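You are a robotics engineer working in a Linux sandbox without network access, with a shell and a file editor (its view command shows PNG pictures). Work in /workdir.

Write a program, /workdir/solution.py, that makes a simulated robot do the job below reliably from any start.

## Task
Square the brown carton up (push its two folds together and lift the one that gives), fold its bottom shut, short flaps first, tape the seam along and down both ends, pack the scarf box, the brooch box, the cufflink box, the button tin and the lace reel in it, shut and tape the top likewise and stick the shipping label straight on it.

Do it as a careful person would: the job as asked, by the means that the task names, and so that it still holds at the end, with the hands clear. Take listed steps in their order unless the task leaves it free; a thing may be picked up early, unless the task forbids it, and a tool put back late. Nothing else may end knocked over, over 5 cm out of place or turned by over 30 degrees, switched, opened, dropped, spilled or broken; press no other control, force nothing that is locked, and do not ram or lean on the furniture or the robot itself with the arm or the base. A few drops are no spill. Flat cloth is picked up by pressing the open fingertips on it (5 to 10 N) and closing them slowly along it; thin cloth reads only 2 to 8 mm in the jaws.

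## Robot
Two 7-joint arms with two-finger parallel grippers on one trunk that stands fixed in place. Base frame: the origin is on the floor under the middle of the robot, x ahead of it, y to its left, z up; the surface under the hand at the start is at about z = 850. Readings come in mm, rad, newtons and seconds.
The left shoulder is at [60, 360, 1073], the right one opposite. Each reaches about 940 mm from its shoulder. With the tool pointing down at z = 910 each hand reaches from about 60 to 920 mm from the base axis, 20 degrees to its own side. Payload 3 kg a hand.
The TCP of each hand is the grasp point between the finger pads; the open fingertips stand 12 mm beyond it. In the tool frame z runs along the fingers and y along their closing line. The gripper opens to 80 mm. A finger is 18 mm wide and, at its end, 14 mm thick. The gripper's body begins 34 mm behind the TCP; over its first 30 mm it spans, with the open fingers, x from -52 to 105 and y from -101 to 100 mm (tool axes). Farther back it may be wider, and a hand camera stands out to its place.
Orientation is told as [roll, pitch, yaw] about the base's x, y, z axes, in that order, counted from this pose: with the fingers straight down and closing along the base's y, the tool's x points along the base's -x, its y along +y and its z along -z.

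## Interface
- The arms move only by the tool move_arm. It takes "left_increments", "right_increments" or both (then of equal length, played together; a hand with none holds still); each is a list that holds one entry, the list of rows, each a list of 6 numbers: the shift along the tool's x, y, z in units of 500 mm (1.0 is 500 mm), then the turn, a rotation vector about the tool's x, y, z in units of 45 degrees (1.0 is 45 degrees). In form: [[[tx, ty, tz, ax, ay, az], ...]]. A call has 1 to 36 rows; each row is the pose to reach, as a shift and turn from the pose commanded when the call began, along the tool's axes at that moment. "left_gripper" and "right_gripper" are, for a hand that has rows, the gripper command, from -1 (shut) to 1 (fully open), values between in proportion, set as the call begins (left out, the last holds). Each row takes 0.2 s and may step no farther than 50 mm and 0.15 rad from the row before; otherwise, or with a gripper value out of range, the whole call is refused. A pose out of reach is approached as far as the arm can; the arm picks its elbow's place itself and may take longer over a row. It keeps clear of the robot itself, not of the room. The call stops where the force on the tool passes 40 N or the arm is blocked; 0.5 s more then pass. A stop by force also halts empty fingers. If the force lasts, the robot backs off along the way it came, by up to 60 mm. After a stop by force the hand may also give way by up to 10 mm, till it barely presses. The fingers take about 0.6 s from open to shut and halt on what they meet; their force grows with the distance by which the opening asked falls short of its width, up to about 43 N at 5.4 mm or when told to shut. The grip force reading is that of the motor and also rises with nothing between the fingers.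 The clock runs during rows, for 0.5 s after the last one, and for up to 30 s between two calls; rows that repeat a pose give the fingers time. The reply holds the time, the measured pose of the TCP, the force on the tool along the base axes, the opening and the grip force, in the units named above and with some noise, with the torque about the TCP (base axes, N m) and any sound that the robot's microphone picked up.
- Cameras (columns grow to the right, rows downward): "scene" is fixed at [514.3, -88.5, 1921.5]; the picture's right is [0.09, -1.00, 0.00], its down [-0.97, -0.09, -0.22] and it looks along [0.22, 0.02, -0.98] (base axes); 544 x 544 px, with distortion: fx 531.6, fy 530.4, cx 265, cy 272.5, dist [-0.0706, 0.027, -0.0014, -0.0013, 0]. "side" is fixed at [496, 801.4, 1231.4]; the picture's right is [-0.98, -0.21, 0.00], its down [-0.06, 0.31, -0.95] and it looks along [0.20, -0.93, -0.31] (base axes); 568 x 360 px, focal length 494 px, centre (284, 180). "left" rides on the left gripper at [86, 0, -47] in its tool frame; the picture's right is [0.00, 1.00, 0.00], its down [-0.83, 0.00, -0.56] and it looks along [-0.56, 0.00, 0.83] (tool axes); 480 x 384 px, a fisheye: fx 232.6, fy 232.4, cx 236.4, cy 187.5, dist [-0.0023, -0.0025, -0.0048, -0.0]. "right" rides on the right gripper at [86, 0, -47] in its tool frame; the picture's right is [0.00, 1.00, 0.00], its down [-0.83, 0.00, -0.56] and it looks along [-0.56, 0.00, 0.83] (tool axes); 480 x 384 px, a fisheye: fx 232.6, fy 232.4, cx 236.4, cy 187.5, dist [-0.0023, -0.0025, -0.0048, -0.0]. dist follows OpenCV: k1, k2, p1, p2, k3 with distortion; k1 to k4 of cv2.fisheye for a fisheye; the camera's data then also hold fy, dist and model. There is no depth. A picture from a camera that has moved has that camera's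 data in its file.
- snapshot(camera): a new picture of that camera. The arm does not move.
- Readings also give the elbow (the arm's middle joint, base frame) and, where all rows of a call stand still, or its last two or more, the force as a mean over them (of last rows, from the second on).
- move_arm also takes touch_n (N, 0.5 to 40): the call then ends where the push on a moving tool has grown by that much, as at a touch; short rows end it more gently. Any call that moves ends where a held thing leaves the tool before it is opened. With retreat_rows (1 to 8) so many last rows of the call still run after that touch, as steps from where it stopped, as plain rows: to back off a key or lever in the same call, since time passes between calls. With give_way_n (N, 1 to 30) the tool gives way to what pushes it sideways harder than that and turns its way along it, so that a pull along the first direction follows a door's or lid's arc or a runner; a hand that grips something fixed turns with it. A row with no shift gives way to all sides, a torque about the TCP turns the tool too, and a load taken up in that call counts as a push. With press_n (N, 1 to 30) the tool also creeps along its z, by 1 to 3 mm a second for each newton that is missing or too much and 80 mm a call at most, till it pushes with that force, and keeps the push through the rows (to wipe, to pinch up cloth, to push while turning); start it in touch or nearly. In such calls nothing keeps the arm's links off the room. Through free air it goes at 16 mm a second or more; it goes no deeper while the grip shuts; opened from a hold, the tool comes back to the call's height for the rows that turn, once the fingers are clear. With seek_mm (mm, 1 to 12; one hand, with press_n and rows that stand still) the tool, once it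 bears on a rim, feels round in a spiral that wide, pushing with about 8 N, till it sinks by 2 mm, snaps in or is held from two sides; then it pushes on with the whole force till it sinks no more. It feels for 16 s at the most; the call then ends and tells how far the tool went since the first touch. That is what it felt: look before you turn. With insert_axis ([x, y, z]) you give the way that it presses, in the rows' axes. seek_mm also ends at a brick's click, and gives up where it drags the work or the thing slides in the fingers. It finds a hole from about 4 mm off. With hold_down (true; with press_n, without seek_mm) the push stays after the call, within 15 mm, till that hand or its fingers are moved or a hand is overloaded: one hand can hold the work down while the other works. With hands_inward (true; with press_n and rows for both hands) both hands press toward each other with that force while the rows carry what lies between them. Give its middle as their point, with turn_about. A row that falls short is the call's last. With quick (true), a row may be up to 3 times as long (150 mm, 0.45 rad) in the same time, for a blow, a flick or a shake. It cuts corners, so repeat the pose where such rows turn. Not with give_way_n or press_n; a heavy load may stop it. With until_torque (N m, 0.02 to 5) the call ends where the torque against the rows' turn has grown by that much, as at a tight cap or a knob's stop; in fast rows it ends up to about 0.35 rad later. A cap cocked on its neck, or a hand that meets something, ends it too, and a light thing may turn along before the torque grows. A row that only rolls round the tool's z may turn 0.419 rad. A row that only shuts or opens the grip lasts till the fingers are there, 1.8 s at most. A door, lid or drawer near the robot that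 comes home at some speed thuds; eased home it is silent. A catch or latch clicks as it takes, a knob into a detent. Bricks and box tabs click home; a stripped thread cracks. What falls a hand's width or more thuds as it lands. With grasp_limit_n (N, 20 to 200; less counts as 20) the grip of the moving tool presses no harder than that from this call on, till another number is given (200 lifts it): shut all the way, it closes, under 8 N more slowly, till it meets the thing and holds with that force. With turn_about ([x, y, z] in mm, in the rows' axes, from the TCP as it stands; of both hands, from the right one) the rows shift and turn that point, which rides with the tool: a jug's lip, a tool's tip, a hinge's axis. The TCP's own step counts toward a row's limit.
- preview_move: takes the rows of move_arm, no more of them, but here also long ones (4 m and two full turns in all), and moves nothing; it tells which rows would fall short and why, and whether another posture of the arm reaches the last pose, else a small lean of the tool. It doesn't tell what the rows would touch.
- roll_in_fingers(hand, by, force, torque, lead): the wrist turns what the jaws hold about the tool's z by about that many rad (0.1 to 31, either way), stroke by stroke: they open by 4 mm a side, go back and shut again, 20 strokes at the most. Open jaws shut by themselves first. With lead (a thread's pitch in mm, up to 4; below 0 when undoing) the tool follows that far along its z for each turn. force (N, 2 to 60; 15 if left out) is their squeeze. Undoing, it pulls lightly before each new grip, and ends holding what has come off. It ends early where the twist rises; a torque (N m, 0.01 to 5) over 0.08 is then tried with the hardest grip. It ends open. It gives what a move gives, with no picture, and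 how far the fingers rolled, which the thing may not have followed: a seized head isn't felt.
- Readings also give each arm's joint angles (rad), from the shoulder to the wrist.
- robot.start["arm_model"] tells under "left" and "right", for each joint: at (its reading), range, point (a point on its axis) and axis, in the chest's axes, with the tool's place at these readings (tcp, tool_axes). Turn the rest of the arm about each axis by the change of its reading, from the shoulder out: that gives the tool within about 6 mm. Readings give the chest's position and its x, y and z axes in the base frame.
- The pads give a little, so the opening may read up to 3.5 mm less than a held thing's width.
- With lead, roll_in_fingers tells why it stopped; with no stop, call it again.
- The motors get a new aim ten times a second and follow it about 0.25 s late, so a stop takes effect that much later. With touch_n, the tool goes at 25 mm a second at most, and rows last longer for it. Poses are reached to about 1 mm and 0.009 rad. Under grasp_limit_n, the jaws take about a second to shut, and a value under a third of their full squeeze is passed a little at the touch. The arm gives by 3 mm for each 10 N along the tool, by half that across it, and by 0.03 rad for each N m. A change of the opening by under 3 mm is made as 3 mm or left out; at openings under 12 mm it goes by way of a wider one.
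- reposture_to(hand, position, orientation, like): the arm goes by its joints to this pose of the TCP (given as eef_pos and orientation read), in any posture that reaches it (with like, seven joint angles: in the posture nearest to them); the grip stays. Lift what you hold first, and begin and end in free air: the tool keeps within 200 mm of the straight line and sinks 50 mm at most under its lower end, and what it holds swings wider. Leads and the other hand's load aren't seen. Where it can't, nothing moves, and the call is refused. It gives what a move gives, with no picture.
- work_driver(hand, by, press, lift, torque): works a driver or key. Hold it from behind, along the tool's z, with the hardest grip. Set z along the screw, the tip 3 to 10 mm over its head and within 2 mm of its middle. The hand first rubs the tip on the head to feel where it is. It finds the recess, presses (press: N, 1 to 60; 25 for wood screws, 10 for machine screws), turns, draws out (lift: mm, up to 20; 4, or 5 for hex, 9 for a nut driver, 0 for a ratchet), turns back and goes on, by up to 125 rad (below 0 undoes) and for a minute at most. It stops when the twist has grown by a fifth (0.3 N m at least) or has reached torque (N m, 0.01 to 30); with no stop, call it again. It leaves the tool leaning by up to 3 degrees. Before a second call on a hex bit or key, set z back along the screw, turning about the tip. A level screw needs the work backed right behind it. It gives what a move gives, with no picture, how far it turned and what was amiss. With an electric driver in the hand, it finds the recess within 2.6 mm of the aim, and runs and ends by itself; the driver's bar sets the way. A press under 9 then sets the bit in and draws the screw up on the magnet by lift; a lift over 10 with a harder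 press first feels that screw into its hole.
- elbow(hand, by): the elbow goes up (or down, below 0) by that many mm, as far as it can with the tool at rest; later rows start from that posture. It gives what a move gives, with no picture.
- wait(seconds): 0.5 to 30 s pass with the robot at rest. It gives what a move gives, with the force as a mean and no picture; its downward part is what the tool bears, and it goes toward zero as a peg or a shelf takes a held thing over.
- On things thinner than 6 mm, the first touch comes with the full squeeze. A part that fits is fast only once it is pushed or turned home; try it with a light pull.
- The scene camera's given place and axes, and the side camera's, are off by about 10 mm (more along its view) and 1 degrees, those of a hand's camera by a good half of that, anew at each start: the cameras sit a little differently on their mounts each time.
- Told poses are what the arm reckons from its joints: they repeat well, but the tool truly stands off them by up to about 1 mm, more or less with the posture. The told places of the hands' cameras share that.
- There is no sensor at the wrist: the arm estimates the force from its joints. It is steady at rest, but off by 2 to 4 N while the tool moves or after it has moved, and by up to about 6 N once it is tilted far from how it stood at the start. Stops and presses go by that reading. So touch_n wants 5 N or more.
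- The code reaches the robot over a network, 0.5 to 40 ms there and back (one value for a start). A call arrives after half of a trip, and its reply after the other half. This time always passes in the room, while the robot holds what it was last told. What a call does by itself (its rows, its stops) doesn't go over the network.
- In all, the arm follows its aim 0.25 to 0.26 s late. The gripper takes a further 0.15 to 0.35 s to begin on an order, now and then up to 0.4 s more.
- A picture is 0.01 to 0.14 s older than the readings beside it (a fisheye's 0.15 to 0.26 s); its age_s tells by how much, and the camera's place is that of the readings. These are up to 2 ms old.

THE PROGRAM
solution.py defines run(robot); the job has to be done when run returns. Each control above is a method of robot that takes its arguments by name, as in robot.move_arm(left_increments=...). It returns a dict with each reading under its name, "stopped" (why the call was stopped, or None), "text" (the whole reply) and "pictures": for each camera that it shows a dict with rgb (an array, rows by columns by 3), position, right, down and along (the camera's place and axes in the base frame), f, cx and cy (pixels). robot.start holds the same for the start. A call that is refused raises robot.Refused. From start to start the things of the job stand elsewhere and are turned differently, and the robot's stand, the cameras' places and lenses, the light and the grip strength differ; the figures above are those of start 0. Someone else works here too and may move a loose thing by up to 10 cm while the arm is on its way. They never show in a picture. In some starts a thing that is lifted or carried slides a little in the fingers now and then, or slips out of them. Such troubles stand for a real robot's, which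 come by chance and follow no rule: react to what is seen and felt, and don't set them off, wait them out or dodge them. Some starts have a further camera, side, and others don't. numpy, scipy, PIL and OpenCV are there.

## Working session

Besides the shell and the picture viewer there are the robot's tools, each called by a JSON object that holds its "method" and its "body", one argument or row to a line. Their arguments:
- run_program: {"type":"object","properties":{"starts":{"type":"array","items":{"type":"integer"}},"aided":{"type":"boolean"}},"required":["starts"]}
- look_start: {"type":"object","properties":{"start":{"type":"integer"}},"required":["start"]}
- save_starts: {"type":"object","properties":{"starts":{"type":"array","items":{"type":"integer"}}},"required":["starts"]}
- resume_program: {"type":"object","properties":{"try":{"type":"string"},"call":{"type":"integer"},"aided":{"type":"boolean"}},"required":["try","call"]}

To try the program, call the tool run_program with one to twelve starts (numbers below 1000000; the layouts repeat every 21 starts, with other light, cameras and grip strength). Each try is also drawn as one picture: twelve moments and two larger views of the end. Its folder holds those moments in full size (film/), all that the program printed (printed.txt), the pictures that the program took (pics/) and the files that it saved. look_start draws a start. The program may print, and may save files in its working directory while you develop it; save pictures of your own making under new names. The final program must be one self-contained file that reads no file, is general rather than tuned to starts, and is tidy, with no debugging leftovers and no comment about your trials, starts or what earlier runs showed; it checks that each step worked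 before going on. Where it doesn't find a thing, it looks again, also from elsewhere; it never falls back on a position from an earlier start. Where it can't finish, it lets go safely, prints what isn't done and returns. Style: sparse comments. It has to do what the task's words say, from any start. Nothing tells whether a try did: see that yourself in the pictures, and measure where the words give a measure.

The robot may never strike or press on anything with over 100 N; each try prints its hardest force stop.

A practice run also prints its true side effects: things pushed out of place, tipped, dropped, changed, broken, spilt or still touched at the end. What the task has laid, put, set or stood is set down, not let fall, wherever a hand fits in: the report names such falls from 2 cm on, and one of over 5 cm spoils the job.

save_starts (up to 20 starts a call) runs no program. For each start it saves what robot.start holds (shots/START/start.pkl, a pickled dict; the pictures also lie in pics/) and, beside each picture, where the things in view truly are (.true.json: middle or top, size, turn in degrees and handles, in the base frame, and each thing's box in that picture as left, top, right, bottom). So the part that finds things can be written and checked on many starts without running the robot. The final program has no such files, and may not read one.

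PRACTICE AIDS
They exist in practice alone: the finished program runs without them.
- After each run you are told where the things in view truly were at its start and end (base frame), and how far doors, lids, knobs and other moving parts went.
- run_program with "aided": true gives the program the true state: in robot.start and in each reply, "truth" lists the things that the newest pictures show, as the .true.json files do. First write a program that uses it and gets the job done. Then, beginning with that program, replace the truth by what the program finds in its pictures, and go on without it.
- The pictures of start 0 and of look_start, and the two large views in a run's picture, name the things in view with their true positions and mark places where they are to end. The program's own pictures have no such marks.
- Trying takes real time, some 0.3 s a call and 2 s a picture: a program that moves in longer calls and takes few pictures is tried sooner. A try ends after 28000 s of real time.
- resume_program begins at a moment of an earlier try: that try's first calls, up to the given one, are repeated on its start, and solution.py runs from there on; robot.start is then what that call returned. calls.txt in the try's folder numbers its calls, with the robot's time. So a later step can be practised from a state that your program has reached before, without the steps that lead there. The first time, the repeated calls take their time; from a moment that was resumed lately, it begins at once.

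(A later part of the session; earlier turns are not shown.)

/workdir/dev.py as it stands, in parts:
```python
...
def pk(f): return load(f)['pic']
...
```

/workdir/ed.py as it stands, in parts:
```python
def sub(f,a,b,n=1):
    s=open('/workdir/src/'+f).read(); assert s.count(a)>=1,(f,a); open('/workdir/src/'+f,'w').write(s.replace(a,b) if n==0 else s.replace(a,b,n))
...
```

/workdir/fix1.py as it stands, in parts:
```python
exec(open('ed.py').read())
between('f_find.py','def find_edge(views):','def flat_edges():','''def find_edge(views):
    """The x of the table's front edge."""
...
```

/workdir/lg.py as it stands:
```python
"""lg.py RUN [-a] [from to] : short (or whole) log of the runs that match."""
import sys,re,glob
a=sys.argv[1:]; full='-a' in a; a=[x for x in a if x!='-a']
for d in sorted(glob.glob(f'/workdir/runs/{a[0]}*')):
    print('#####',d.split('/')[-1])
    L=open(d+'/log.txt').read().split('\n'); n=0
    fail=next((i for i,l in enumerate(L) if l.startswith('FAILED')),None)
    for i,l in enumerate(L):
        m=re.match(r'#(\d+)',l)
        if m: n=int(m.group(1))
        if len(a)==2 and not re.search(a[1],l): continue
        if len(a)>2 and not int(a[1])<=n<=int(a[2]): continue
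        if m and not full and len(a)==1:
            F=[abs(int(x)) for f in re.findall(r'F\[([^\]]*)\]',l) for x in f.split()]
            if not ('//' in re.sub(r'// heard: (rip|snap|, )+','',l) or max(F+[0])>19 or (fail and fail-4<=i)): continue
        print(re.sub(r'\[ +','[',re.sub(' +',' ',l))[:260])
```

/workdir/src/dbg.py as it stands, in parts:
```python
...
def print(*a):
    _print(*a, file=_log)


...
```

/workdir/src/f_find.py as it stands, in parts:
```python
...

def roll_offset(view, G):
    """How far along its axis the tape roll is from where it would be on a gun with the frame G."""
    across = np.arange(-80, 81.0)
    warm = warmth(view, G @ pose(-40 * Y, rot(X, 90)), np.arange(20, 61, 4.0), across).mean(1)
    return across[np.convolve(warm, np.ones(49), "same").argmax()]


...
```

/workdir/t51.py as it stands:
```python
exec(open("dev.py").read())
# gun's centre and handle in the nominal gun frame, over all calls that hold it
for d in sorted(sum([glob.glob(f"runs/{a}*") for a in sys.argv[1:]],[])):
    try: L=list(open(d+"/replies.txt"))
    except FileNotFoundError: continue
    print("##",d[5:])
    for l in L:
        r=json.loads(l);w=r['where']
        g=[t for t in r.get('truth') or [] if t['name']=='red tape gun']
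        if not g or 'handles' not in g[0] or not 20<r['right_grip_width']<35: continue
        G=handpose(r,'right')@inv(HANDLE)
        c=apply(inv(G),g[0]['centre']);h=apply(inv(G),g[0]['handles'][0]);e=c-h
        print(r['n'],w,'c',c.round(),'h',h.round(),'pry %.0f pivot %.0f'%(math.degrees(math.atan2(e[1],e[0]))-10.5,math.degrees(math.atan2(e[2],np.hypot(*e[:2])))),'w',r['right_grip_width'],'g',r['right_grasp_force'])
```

{"method": "resume_program", "body": {
  "try": "081_start63",
  "call": 141,
  "aided": true
}}

```text
start 63: the program ran to its end; ended at 335 s after 22 calls; force stops 0; side effects: none; picture: runs/085_start63/film.png
truly, at the start (base frame, mm): brown carton middle [748.0, -86.0, 852.0], turned -102.0 degrees; scarf box middle [729.0, 293.0, 872.0], turned 11.0 degrees; brown carton inside top [705.0, -77.0, 928.0], turned -102.0 degrees; brooch box middle [698.0, 200.0, 871.0], turned 11.0 degrees; cufflink box middle [793.0, 219.0, 873.0], turned 11.0 degrees; button tin middle [715.0, 119.0, 873.0], turned 11.0 degrees; lace reel middle [809.0, 138.0, 873.0], turned 11.0 degrees; shipping label middle [895.0, -420.0, 925.0], turned -88.0 degrees; brown carton back bottom flap middle [630.0, -214.0, 861.0], turned to 0.0 degrees (shut 90.0, open 0.0); brown carton right bottom flap middle [626.0, -249.0, 854.0], turned to -0.0 degrees (shut 90.0, open 0.0); brown carton back wall middle [717.0, -233.0, 861.0], turned to 178.0 degrees (shut 90.0, open 0.0); brown carton front bottom flap middle [661.0, -68.0, 852.0], turned to 0.0 degrees (shut 90.0, open 0.0); brown carton left bottom flap middle [672.0, -34.0, 858.0], turned to 0.0 degrees (shut 90.0, open 0.0); brown carton left wall middle [756.0, -52.0, 858.0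], turned to 2.0 degrees (shut 90.0, open 0.0); brown carton back top flap middle [804.0, -251.0, 861.0], turned to 0.0 degrees (shut 90.0, open 0.0); order board middle [746.0, 210.0, 854.0], turned 11.0 degrees
truly, at the end (base frame, mm): brown carton middle [644.0, -137.0, 976.0], turned -9.0 degrees; scarf box middle [729.0, 293.0, 872.0], turned 11.0 degrees; brown carton inside top [657.0, -61.0, 1021.0], turned -9.0 degrees; brooch box middle [699.0, 200.0, 871.0], turned 11.0 degrees; cufflink box middle [793.0, 219.0, 873.0], turned 11.0 degrees; button tin middle [715.0, 124.0, 873.0], turned 11.0 degrees; lace reel middle [809.0, 138.0, 873.0], turned 11.0 degrees; shipping label middle [895.0, -420.0, 925.0], turned -88.0 degrees; brown carton front bottom flap middle [649.0, -107.0, 1050.0], turned to 52.5 degrees (shut 90.0, open 0.0); brown carton left bottom flap middle [585.0, -50.0, 1025.0], turned to 87.8 degrees (shut 90.0, open 0.0); brown carton left wall middle [548.0, -43.0, 976.0], turned to 89.1 degrees (shut 90.0, open 0.0); brown carton back bottom flap middle [667.0, -15.0, 1050.0], turned to 52.6 degrees (shut 90.0, open 0.0); brown carton back wall middle [671.0, 14.0, 976.0], turned to 90.9 degrees (shut 90.0, open 0.0); brown carton right bottom flap middle [731.0, -73.0, 1025.0], turned to 87.8 degrees (shut 90.0, open 0.0); brown carton front top flap middle [644.0, -136.0, 888.0], turned to 1.4 degrees (shut 90.0, open 0.0); brown carton left top flap middle [548.0, -43.0, 892.0], turned to -0.0 degrees (shut 90.0, open 0.0)
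truly, parts that move: brown carton back bottom flap turns from 90 (shut) to 0 (open) degrees: 0 at the start, 0 to 90.3 on the way, 52.6 at the end; brown carton right bottom flap turns from 90 (shut) to 0 (open) degrees: -0 at the start, -0 to 90 on the way, 87.8 at the end; brown carton back wall turns from 90 (shut) to 0 (open) degrees: 178 at the start, 90.8 to 178 on the way, 90.9 at the end; brown carton front bottom flap turns from 90 (shut) to 0 (open) degrees: 0 at the start, 0 to 90.3 on the way, 52.5 at the end; brown carton left bottom flap turns from 90 (shut) to 0 (open) degrees: 0 at the start, 0 to 90 on the way, 87.8 at the end; brown carton left wall turns from 90 (shut) to 0 (open) degrees: 2 at the start, 2 to 89.2 on the way, 89.1 at the end; brown carton back top flap turns from 90 (shut) to 0 (open) degrees: 0 at the start, -0.2 to 1.1 on the way, 1.1 at the end; brown carton left top flap turns from 90 (shut) to 0 (open) degrees: 0 at the start, 0 to 0 on the way, -0 at the end
```

```bash
cd /workdir; python3 lg.py 085 -a | sed 's/ :: W.* at / at /; s/|l [^|]*|r/|r/' | cut -c1-170; python3 t51.py 085 | head -24
```

```text
##### 085_start63
#1 294s main:1814 |r [618 -494 969] F[1 0 -2] w21.8 at [674 -61 977] -7
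#2 295s main:1815 |l [589 -48 1044] F[0 1 6] w46.6 at [674 -61 976] -6
#3 303s tape_seam:1101 |r [822 -75 1235] F[-2 -1 -4] w21.8 at [674 -61 977] -6
#4 303s tape_seam:1104 |l [588 -48 1044] F[3 2 13] w46.6 at [674 -61 977] -6
#5 305s tape_seam:1105 |r [828 -76 1164] F[-2 -1 -4] w21.8 at [674 -61 977] -7
#6 306s tape_seam:1106 elbow |r [828 -76 1164] F[-2 -1 -4] w21.8 q[0.1 0.7 0.1 1.1 1.2 1.2 1.4] // right hand out of reach, approached as far as the arm can: row 1 at [67
SEEN p1 offset -19 cpu 0.0
#8 310s tape_seam:1108 |r [683 -341 1252] F[0 -1 0] w0.0 // heard: thud // stopped in row 18 (right hand): the held thing left the tool; the commanded pose is now the mea
#9 312s take_gun:1009 reposture_to |r [538 -478 1155] F[2 2 2] w0.0 q[-0. -0.2 -0.2 2. -0. 1.4 -0.2] at [674 -61 976] -6
#10 315s see_gun:1003 |r [598 -478 1041] F[3 -2 -1] w79.9 at [674 -61 976] -6
SEEN p2 gun [588.1 -383. -14.8] err None score 0.08 cpu 0.2
#12 317s see_gun:1003 |r [541 -428 1151] F[1 1 0] w79.9 at [674 -61 976] -6
SEEN p3 gun [891. -206.2 -101.6] err None score 0.22 cpu 0.4
#14 320s see_gun:1003 |r [531 -532 1168] F[2 -1 0] w79.9 at [674 -61 976] -6
SEEN p4 gun [878.5 -767.5 -97.9] err None score 0.28 cpu 0.6
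FAILED ['main:1816', 'tape:1656', 'tape:1474', 'with_gun:1032', 'take_gun:1011', 'see_gun:1003'] the tape gun isn't to be seen
[-0.5 0.9 1.5 2. -1.6 1.1 1.4] [-0. -0.2 -0.3 2. -0.1 1.3 -0.7]
#19 322s let_go:1542 |r [531 -531 1168] F[2 -1 0] w79.9 at [674 -61 976] -6
#20 327s let_go:1545 |r [520 -300 1169] F[1 1 1] w79.9 at [674 -61 976] -6
#21 329s let_go:1542 |l [587 -50 1050] F[2 0 4] w71.4 at [673 -61 976] -6
#22 335s let_go:1545 |l [520 250 1168] F[1 0 -1] w71.8 at [658 -61 976] -9

## 085_start63
1 main:1814 c [ -6.   1. -41.] h [-97. -17. -15.] pry 1 pivot -16 w 21.8 g 22.1
2 main:1815 c [ -8.   1. -41.] h [-97. -16. -15.] pry 1 pivot -16 w 21.8 g 21.9
3 tape_seam:1101 c [  0.   2. -23.] h [-93. -16. -33.] pry 0 pivot 6 w 21.8 g 21.9
4 tape_seam:1104 c [  1.   2. -23.] h [-93. -16. -33.] pry 0 pivot 6 w 21.8 g 21.9
5 tape_seam:1105 c [  0.   1. -23.] h [-92. -16. -32.] pry -0 pivot 5 w 21.8 g 21.6
6 tape_seam:1106 c [ -0.   1. -23.] h [-93. -16. -33.] pry -0 pivot 6 w 21.8 g 21.4
```

```bash
cd /workdir && python3 - <<'E'
exec(open('ed.py').read())
sub('f_find.py','''def roll_offset(view, G):''','''def covered(pic):
    """How many rows of a hand's picture the gun's handle covers: it shows red, or black where it rests on the camera."""
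    r, g, b = np.median(pic["rgb"][:, 228:248], 1).T
    return np.count_nonzero((g < 18) | ((r > 1.35 * g) & (g < 1.25 * b + 5)))


def roll_offset(view, G):''')
E
cat > t55.py <<'E'
exec(open("dev.py").read())
for f in "071_start1/p03 071_start1/p04 071_start1/p05 071_start1/p09 073_start23/p20 076_start38/p20 078_start45/p20 083_start63/p01 083_start63/p03 084_start63/p01 084_start63/p03".split():
    pic=pk(f'runs/{f}_right.pkl'); m=np.median(pic["rgb"][:, 228:248], 1)
    print(f,covered(pic),[tuple(m[r].astype(int).tolist()) for r in (100,250,270,290,310,330,350)])
E
python3 t55.py; python3 mont.py v/a.png 3 1 runs/085_start63/p01_left.png runs/085_start63/p04_right.png runs/085_start63/p07_scene.png
```

```text
071_start1/p03 384 [(12, 0, 0), (22, 1, 0), (27, 1, 0), (4, 0, 0), (10, 2, 0), (11, 3, 0), (10, 0, 0)]
071_start1/p04 384 [(6, 0, 0), (13, 0, 0), (20, 2, 2), (2, 0, 0), (4, 0, 0), (5, 1, 0), (5, 0, 0)]
071_start1/p05 384 [(8, 0, 1), (16, 1, 2), (21, 1, 0), (5, 0, 0), (8, 0, 0), (7, 0, 0), (7, 0, 0)]
071_start1/p09 82 [(57, 51, 39), (130, 79, 55), (122, 75, 55), (111, 68, 52), (103, 62, 51), (101, 58, 47), (122, 64, 52)]
073_start23/p20 327 [(19, 1, 1), (23, 2, 1), (7, 0, 0), (11, 1, 0), (168, 96, 81), (55, 32, 15), (151, 115, 74)]
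076_start38/p20 352 [(7, 0, 0), (18, 2, 0), (21, 3, 3), (5, 1, 0), (6, 0, 0), (5, 0, 0), (38, 6, 2)]
078_start45/p20 148 [(140, 106, 68), (97, 47, 35), (91, 40, 32), (94, 41, 35), (96, 47, 38), (100, 55, 44), (88, 57, 38)]
083_start63/p01 283 [(114, 48, 44), (117, 46, 36), (86, 44, 32), (88, 52, 35), (87, 55, 20), (73, 58, 39), (51, 37, 23)]
083_start63/p03 282 [(100, 43, 40), (99, 46, 36), (78, 47, 36), (72, 44, 13), (82, 56, 32), (88, 68, 45), (90, 70, 48)]
084_start63/p01 267 [(9, 0, 0), (12, 2, 1), (143, 92, 66), (85, 59, 33), (188, 157, 113), (175, 147, 108), (177, 148, 110)]
084_start63/p03 266 [(11, 1, 0), (8, 0, 0), (137, 89, 68), (64, 42, 21), (192, 159, 115), (175, 145, 106), (172, 143, 103)]
```

View /workdir/v/a.png

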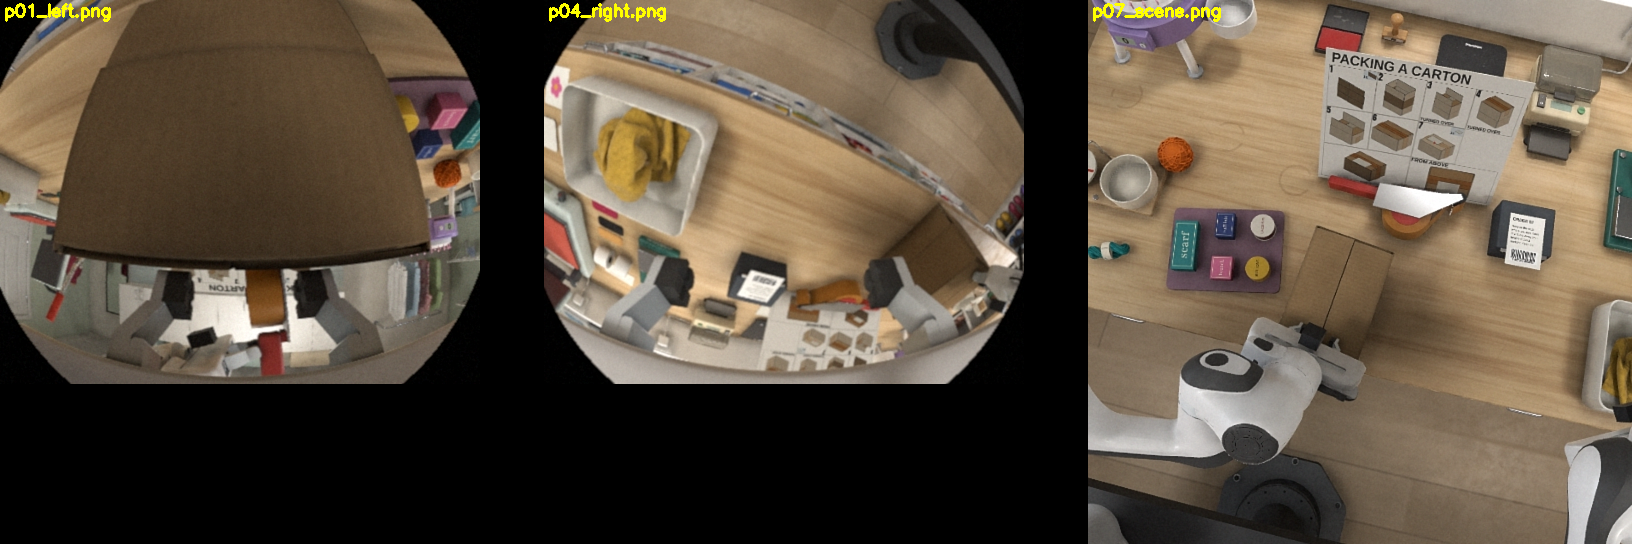

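```bash
cd /workdir && ls && wc -l src/* final_v1.py && diff <(cat src/[a-z]_*.py) final_v1.py
```

```text
__pycache__
build.sh
dev.py
dry.py
ed.py
exp
final.sh
final_v1.py
fit.py
fix1.py
fix2.py
fix3.py
fix4.py
fix5.py
fix6.py
fix7.py
last.sh
lg.py
mk.py
mont.py
mounts.pkl
pics
q.py
runs
shots
solution.py
src
src_ctx10
src_ctx11
src_ctx12
src_ctx13
src_ctx14
src_ctx9
start0
t1.py
t10.py
t11.py
t12.py
t13.py
t14.py
t15.py
t16.py
t17.py
t18.py
t19.py
t2.py
t20.py
t21.py
t22.py
t23.py
t24.py
t25.py
t26.py
t27.py
t28.py
t29.py
t3.py
t30.py
t31.py
t32.py
t33.py
t34.py
t35.py
t36.py
t37.py
t38.py
t39.py
t4.py
t40.py
t41.py
t42.py
t43.py
t44.py
t45.py
t46.py
t47.py
t48.py
t49.py
t5.py
t50.py
t51.py
t52.py
t53.py
t54.py
t55.py
t6.py
t7.py
t8.py
t9.py
up.py
v
walls.py
   215 src/a_base.py
    46 src/b_kin.py
    54 src/c_cam.py
    67 src/d_cal.py
   232 src/dbg.py
   149 src/e_fit.py
   167 src/f_find.py
   279 src/m_steps.py
   188 src/n_tape.py
   161 src/o_pack.py
    60 src/p_label.py
   178 src/r_job.py
     3 src/z_model.txt
  1534 final_v1.py
  3333 total
614,619d613
< def warmth(view, T, xs, ys):
<     """Red over blue on a grid in the frame T; tape has more of it than card or wood."""
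<     rgb = plan_view(view.pic, T, xs, ys) + 12.0
<     return np.log(rgb[..., 0] / rgb[..., 2])
< 
< 
621,636c615,618
<     """The share of the seam that has tape on both of its sides."""
<     warm = warmth(view, B @ pose(top * Z), np.arange(-102, 103, 4.0), vec(-52, 52, -8, 8))
<     return (warm[2:].min(0) > np.median(warm[:2]) + 0.12).mean()
< 
< 
< def covered(pic):
<     """How many rows of a hand's picture the gun's handle covers: it shows red, or black where it rests on the camera."""
<     r, g, b = np.median(pic["rgb"][:, 228:248], 1).T
<     return np.count_nonzero((g < 18) | ((r > 1.35 * g) & (g < 1.25 * b + 5)))
< 
< 
< def roll_offset(view, G):
<     """How far along its axis the tape roll is from where it would be on a gun with the frame G."""
<     across = np.arange(-80, 81.0)
<     warm = warmth(view, G @ pose(-40 * Y, rot(X, 90)), np.arange(20, 61, 4.0), across).mean(1)
<     return across[np.convolve(warm, np.ones(49), "same").argmax()]
---
>     """The share of the seam that has the tape's warmer colour on both of its sides."""
>     rgb = plan_view(view.pic, B @ pose(top * Z), np.arange(-102, 103, 4.0), vec(-52, 52, -8, 8)) + 12.0
>     warmth = np.log(rgb[..., 0] / rgb[..., 2])
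>     return (warmth[2:].min(0) > np.median(warmth[:2]) + 0.12).mean()
1034,1035c1016,1017
<     """Does some work with the gun in the right hand, and begins anew if it slips."""
<     for attempt in range(5):
---
>     """Does some work with the gun in the right hand, and begins anew if it slips out."""
>     for _ in range(4):
1039c1021
<             return work(attempt)
---
>             return work()
1041,1043d1022
<             if A.width("right") > 15:
<                 with contextlib.suppress(Slipped):
<                     lay_gun(A, room)
1045,1054c1024
<     raise Failed("the tape gun keeps slipping")
< 
< 
< def lay_gun(A, room):
<     here, T = A.cmd["right"], gun_way(room.gun, room.edge)[-1] @ HANDLE
<     over = shifted(T, 120 * Z)
<     A.go("right", [shifted(blend(here, over, 0.5), vec(0, -40, 70)), over, shifted(T, 40 * Z)], step=30, turn=0.11)
<     A.go("right", T, step=5, hold=1, touch_n=15)
<     A.grip("right", 45)
<     room.gun_in_hand = False
---
>     raise Failed("the tape gun keeps slipping out")
1059c1029,1033
<     lay_gun(A, room)
---
>     here, over = A.cmd["right"], shifted(way[0] @ HANDLE, 120 * Z)
>     A.go("right", [shifted(blend(here, over, 0.5), vec(0, -40, 70)), over, shifted(way[0] @ HANDLE, 40 * Z)], step=30, turn=0.11)
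>     A.go("right", way[0] @ HANDLE, step=5, hold=1, touch_n=15)
>     A.grip("right", 45)
>     room.gun_in_hand = False
1099c1073
< def tape_seam(A, B, top, pressing, wary):
---
> def tape_seam(A, B, top, pressing):
1106,1109c1080,1082
<     way = [shifted(here, vec(-60, 0, 200)), shifted(blend(here, over, 0.5), vec(-40, -60, 150)), shifted(over, vec(-30, -80, 20)), over]
<     A.go("right", way, step=25, turn=0.1)
<     on_flaps = gap(A.cmd["left"], pressing)[0] < 20
<     if on_flaps:
---
>     A.go("right", [shifted(here, vec(-60, 0, 200)), shifted(blend(here, over, 0.5), vec(-40, -60, 150)),
>                    shifted(over, vec(-30, -80, 20)), over], step=25, turn=0.1)
>     if gap(A.cmd["left"], pressing)[0] < 20:
1113,1115d1085
<     if wary and on_flaps and abs(roll_offset(A.look("left"), A.at("right") @ inv(HANDLE))) > 7:
<         A.go("right", way[::-1], step=25, turn=0.1)
<         raise Slipped("the tape gun has slid in the fingers")
1480,1481c1450,1451
<     with_gun(A, room, lambda attempt: tape_seam(A, room.carton, rim + CARD, pressing, attempt < 3))
<     with_gun(A, room, lambda _: put_gun(A, room))
---
>     with_gun(A, room, lambda: tape_seam(A, room.carton, rim + CARD, pressing))
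>     with_gun(A, room, lambda: put_gun(A, room))
```

```bash
cd /workdir && ls runs | tail -30 && ls runs/081_start58
```

```text
078_start56
079_start44
080_start38
080_start41
080_start42
080_start45
080_start48
080_start49
080_start50
080_start51
080_start53
080_start54
080_start55
080_start57
081_start58
081_start59
081_start60
081_start61
081_start62
081_start63
081_start64
081_start65
081_start66
081_start67
081_start68
081_start69
082_start63
083_start63
084_start63
085_start63
calls.txt
film
film.png
pics
printed.txt
solution.py
```

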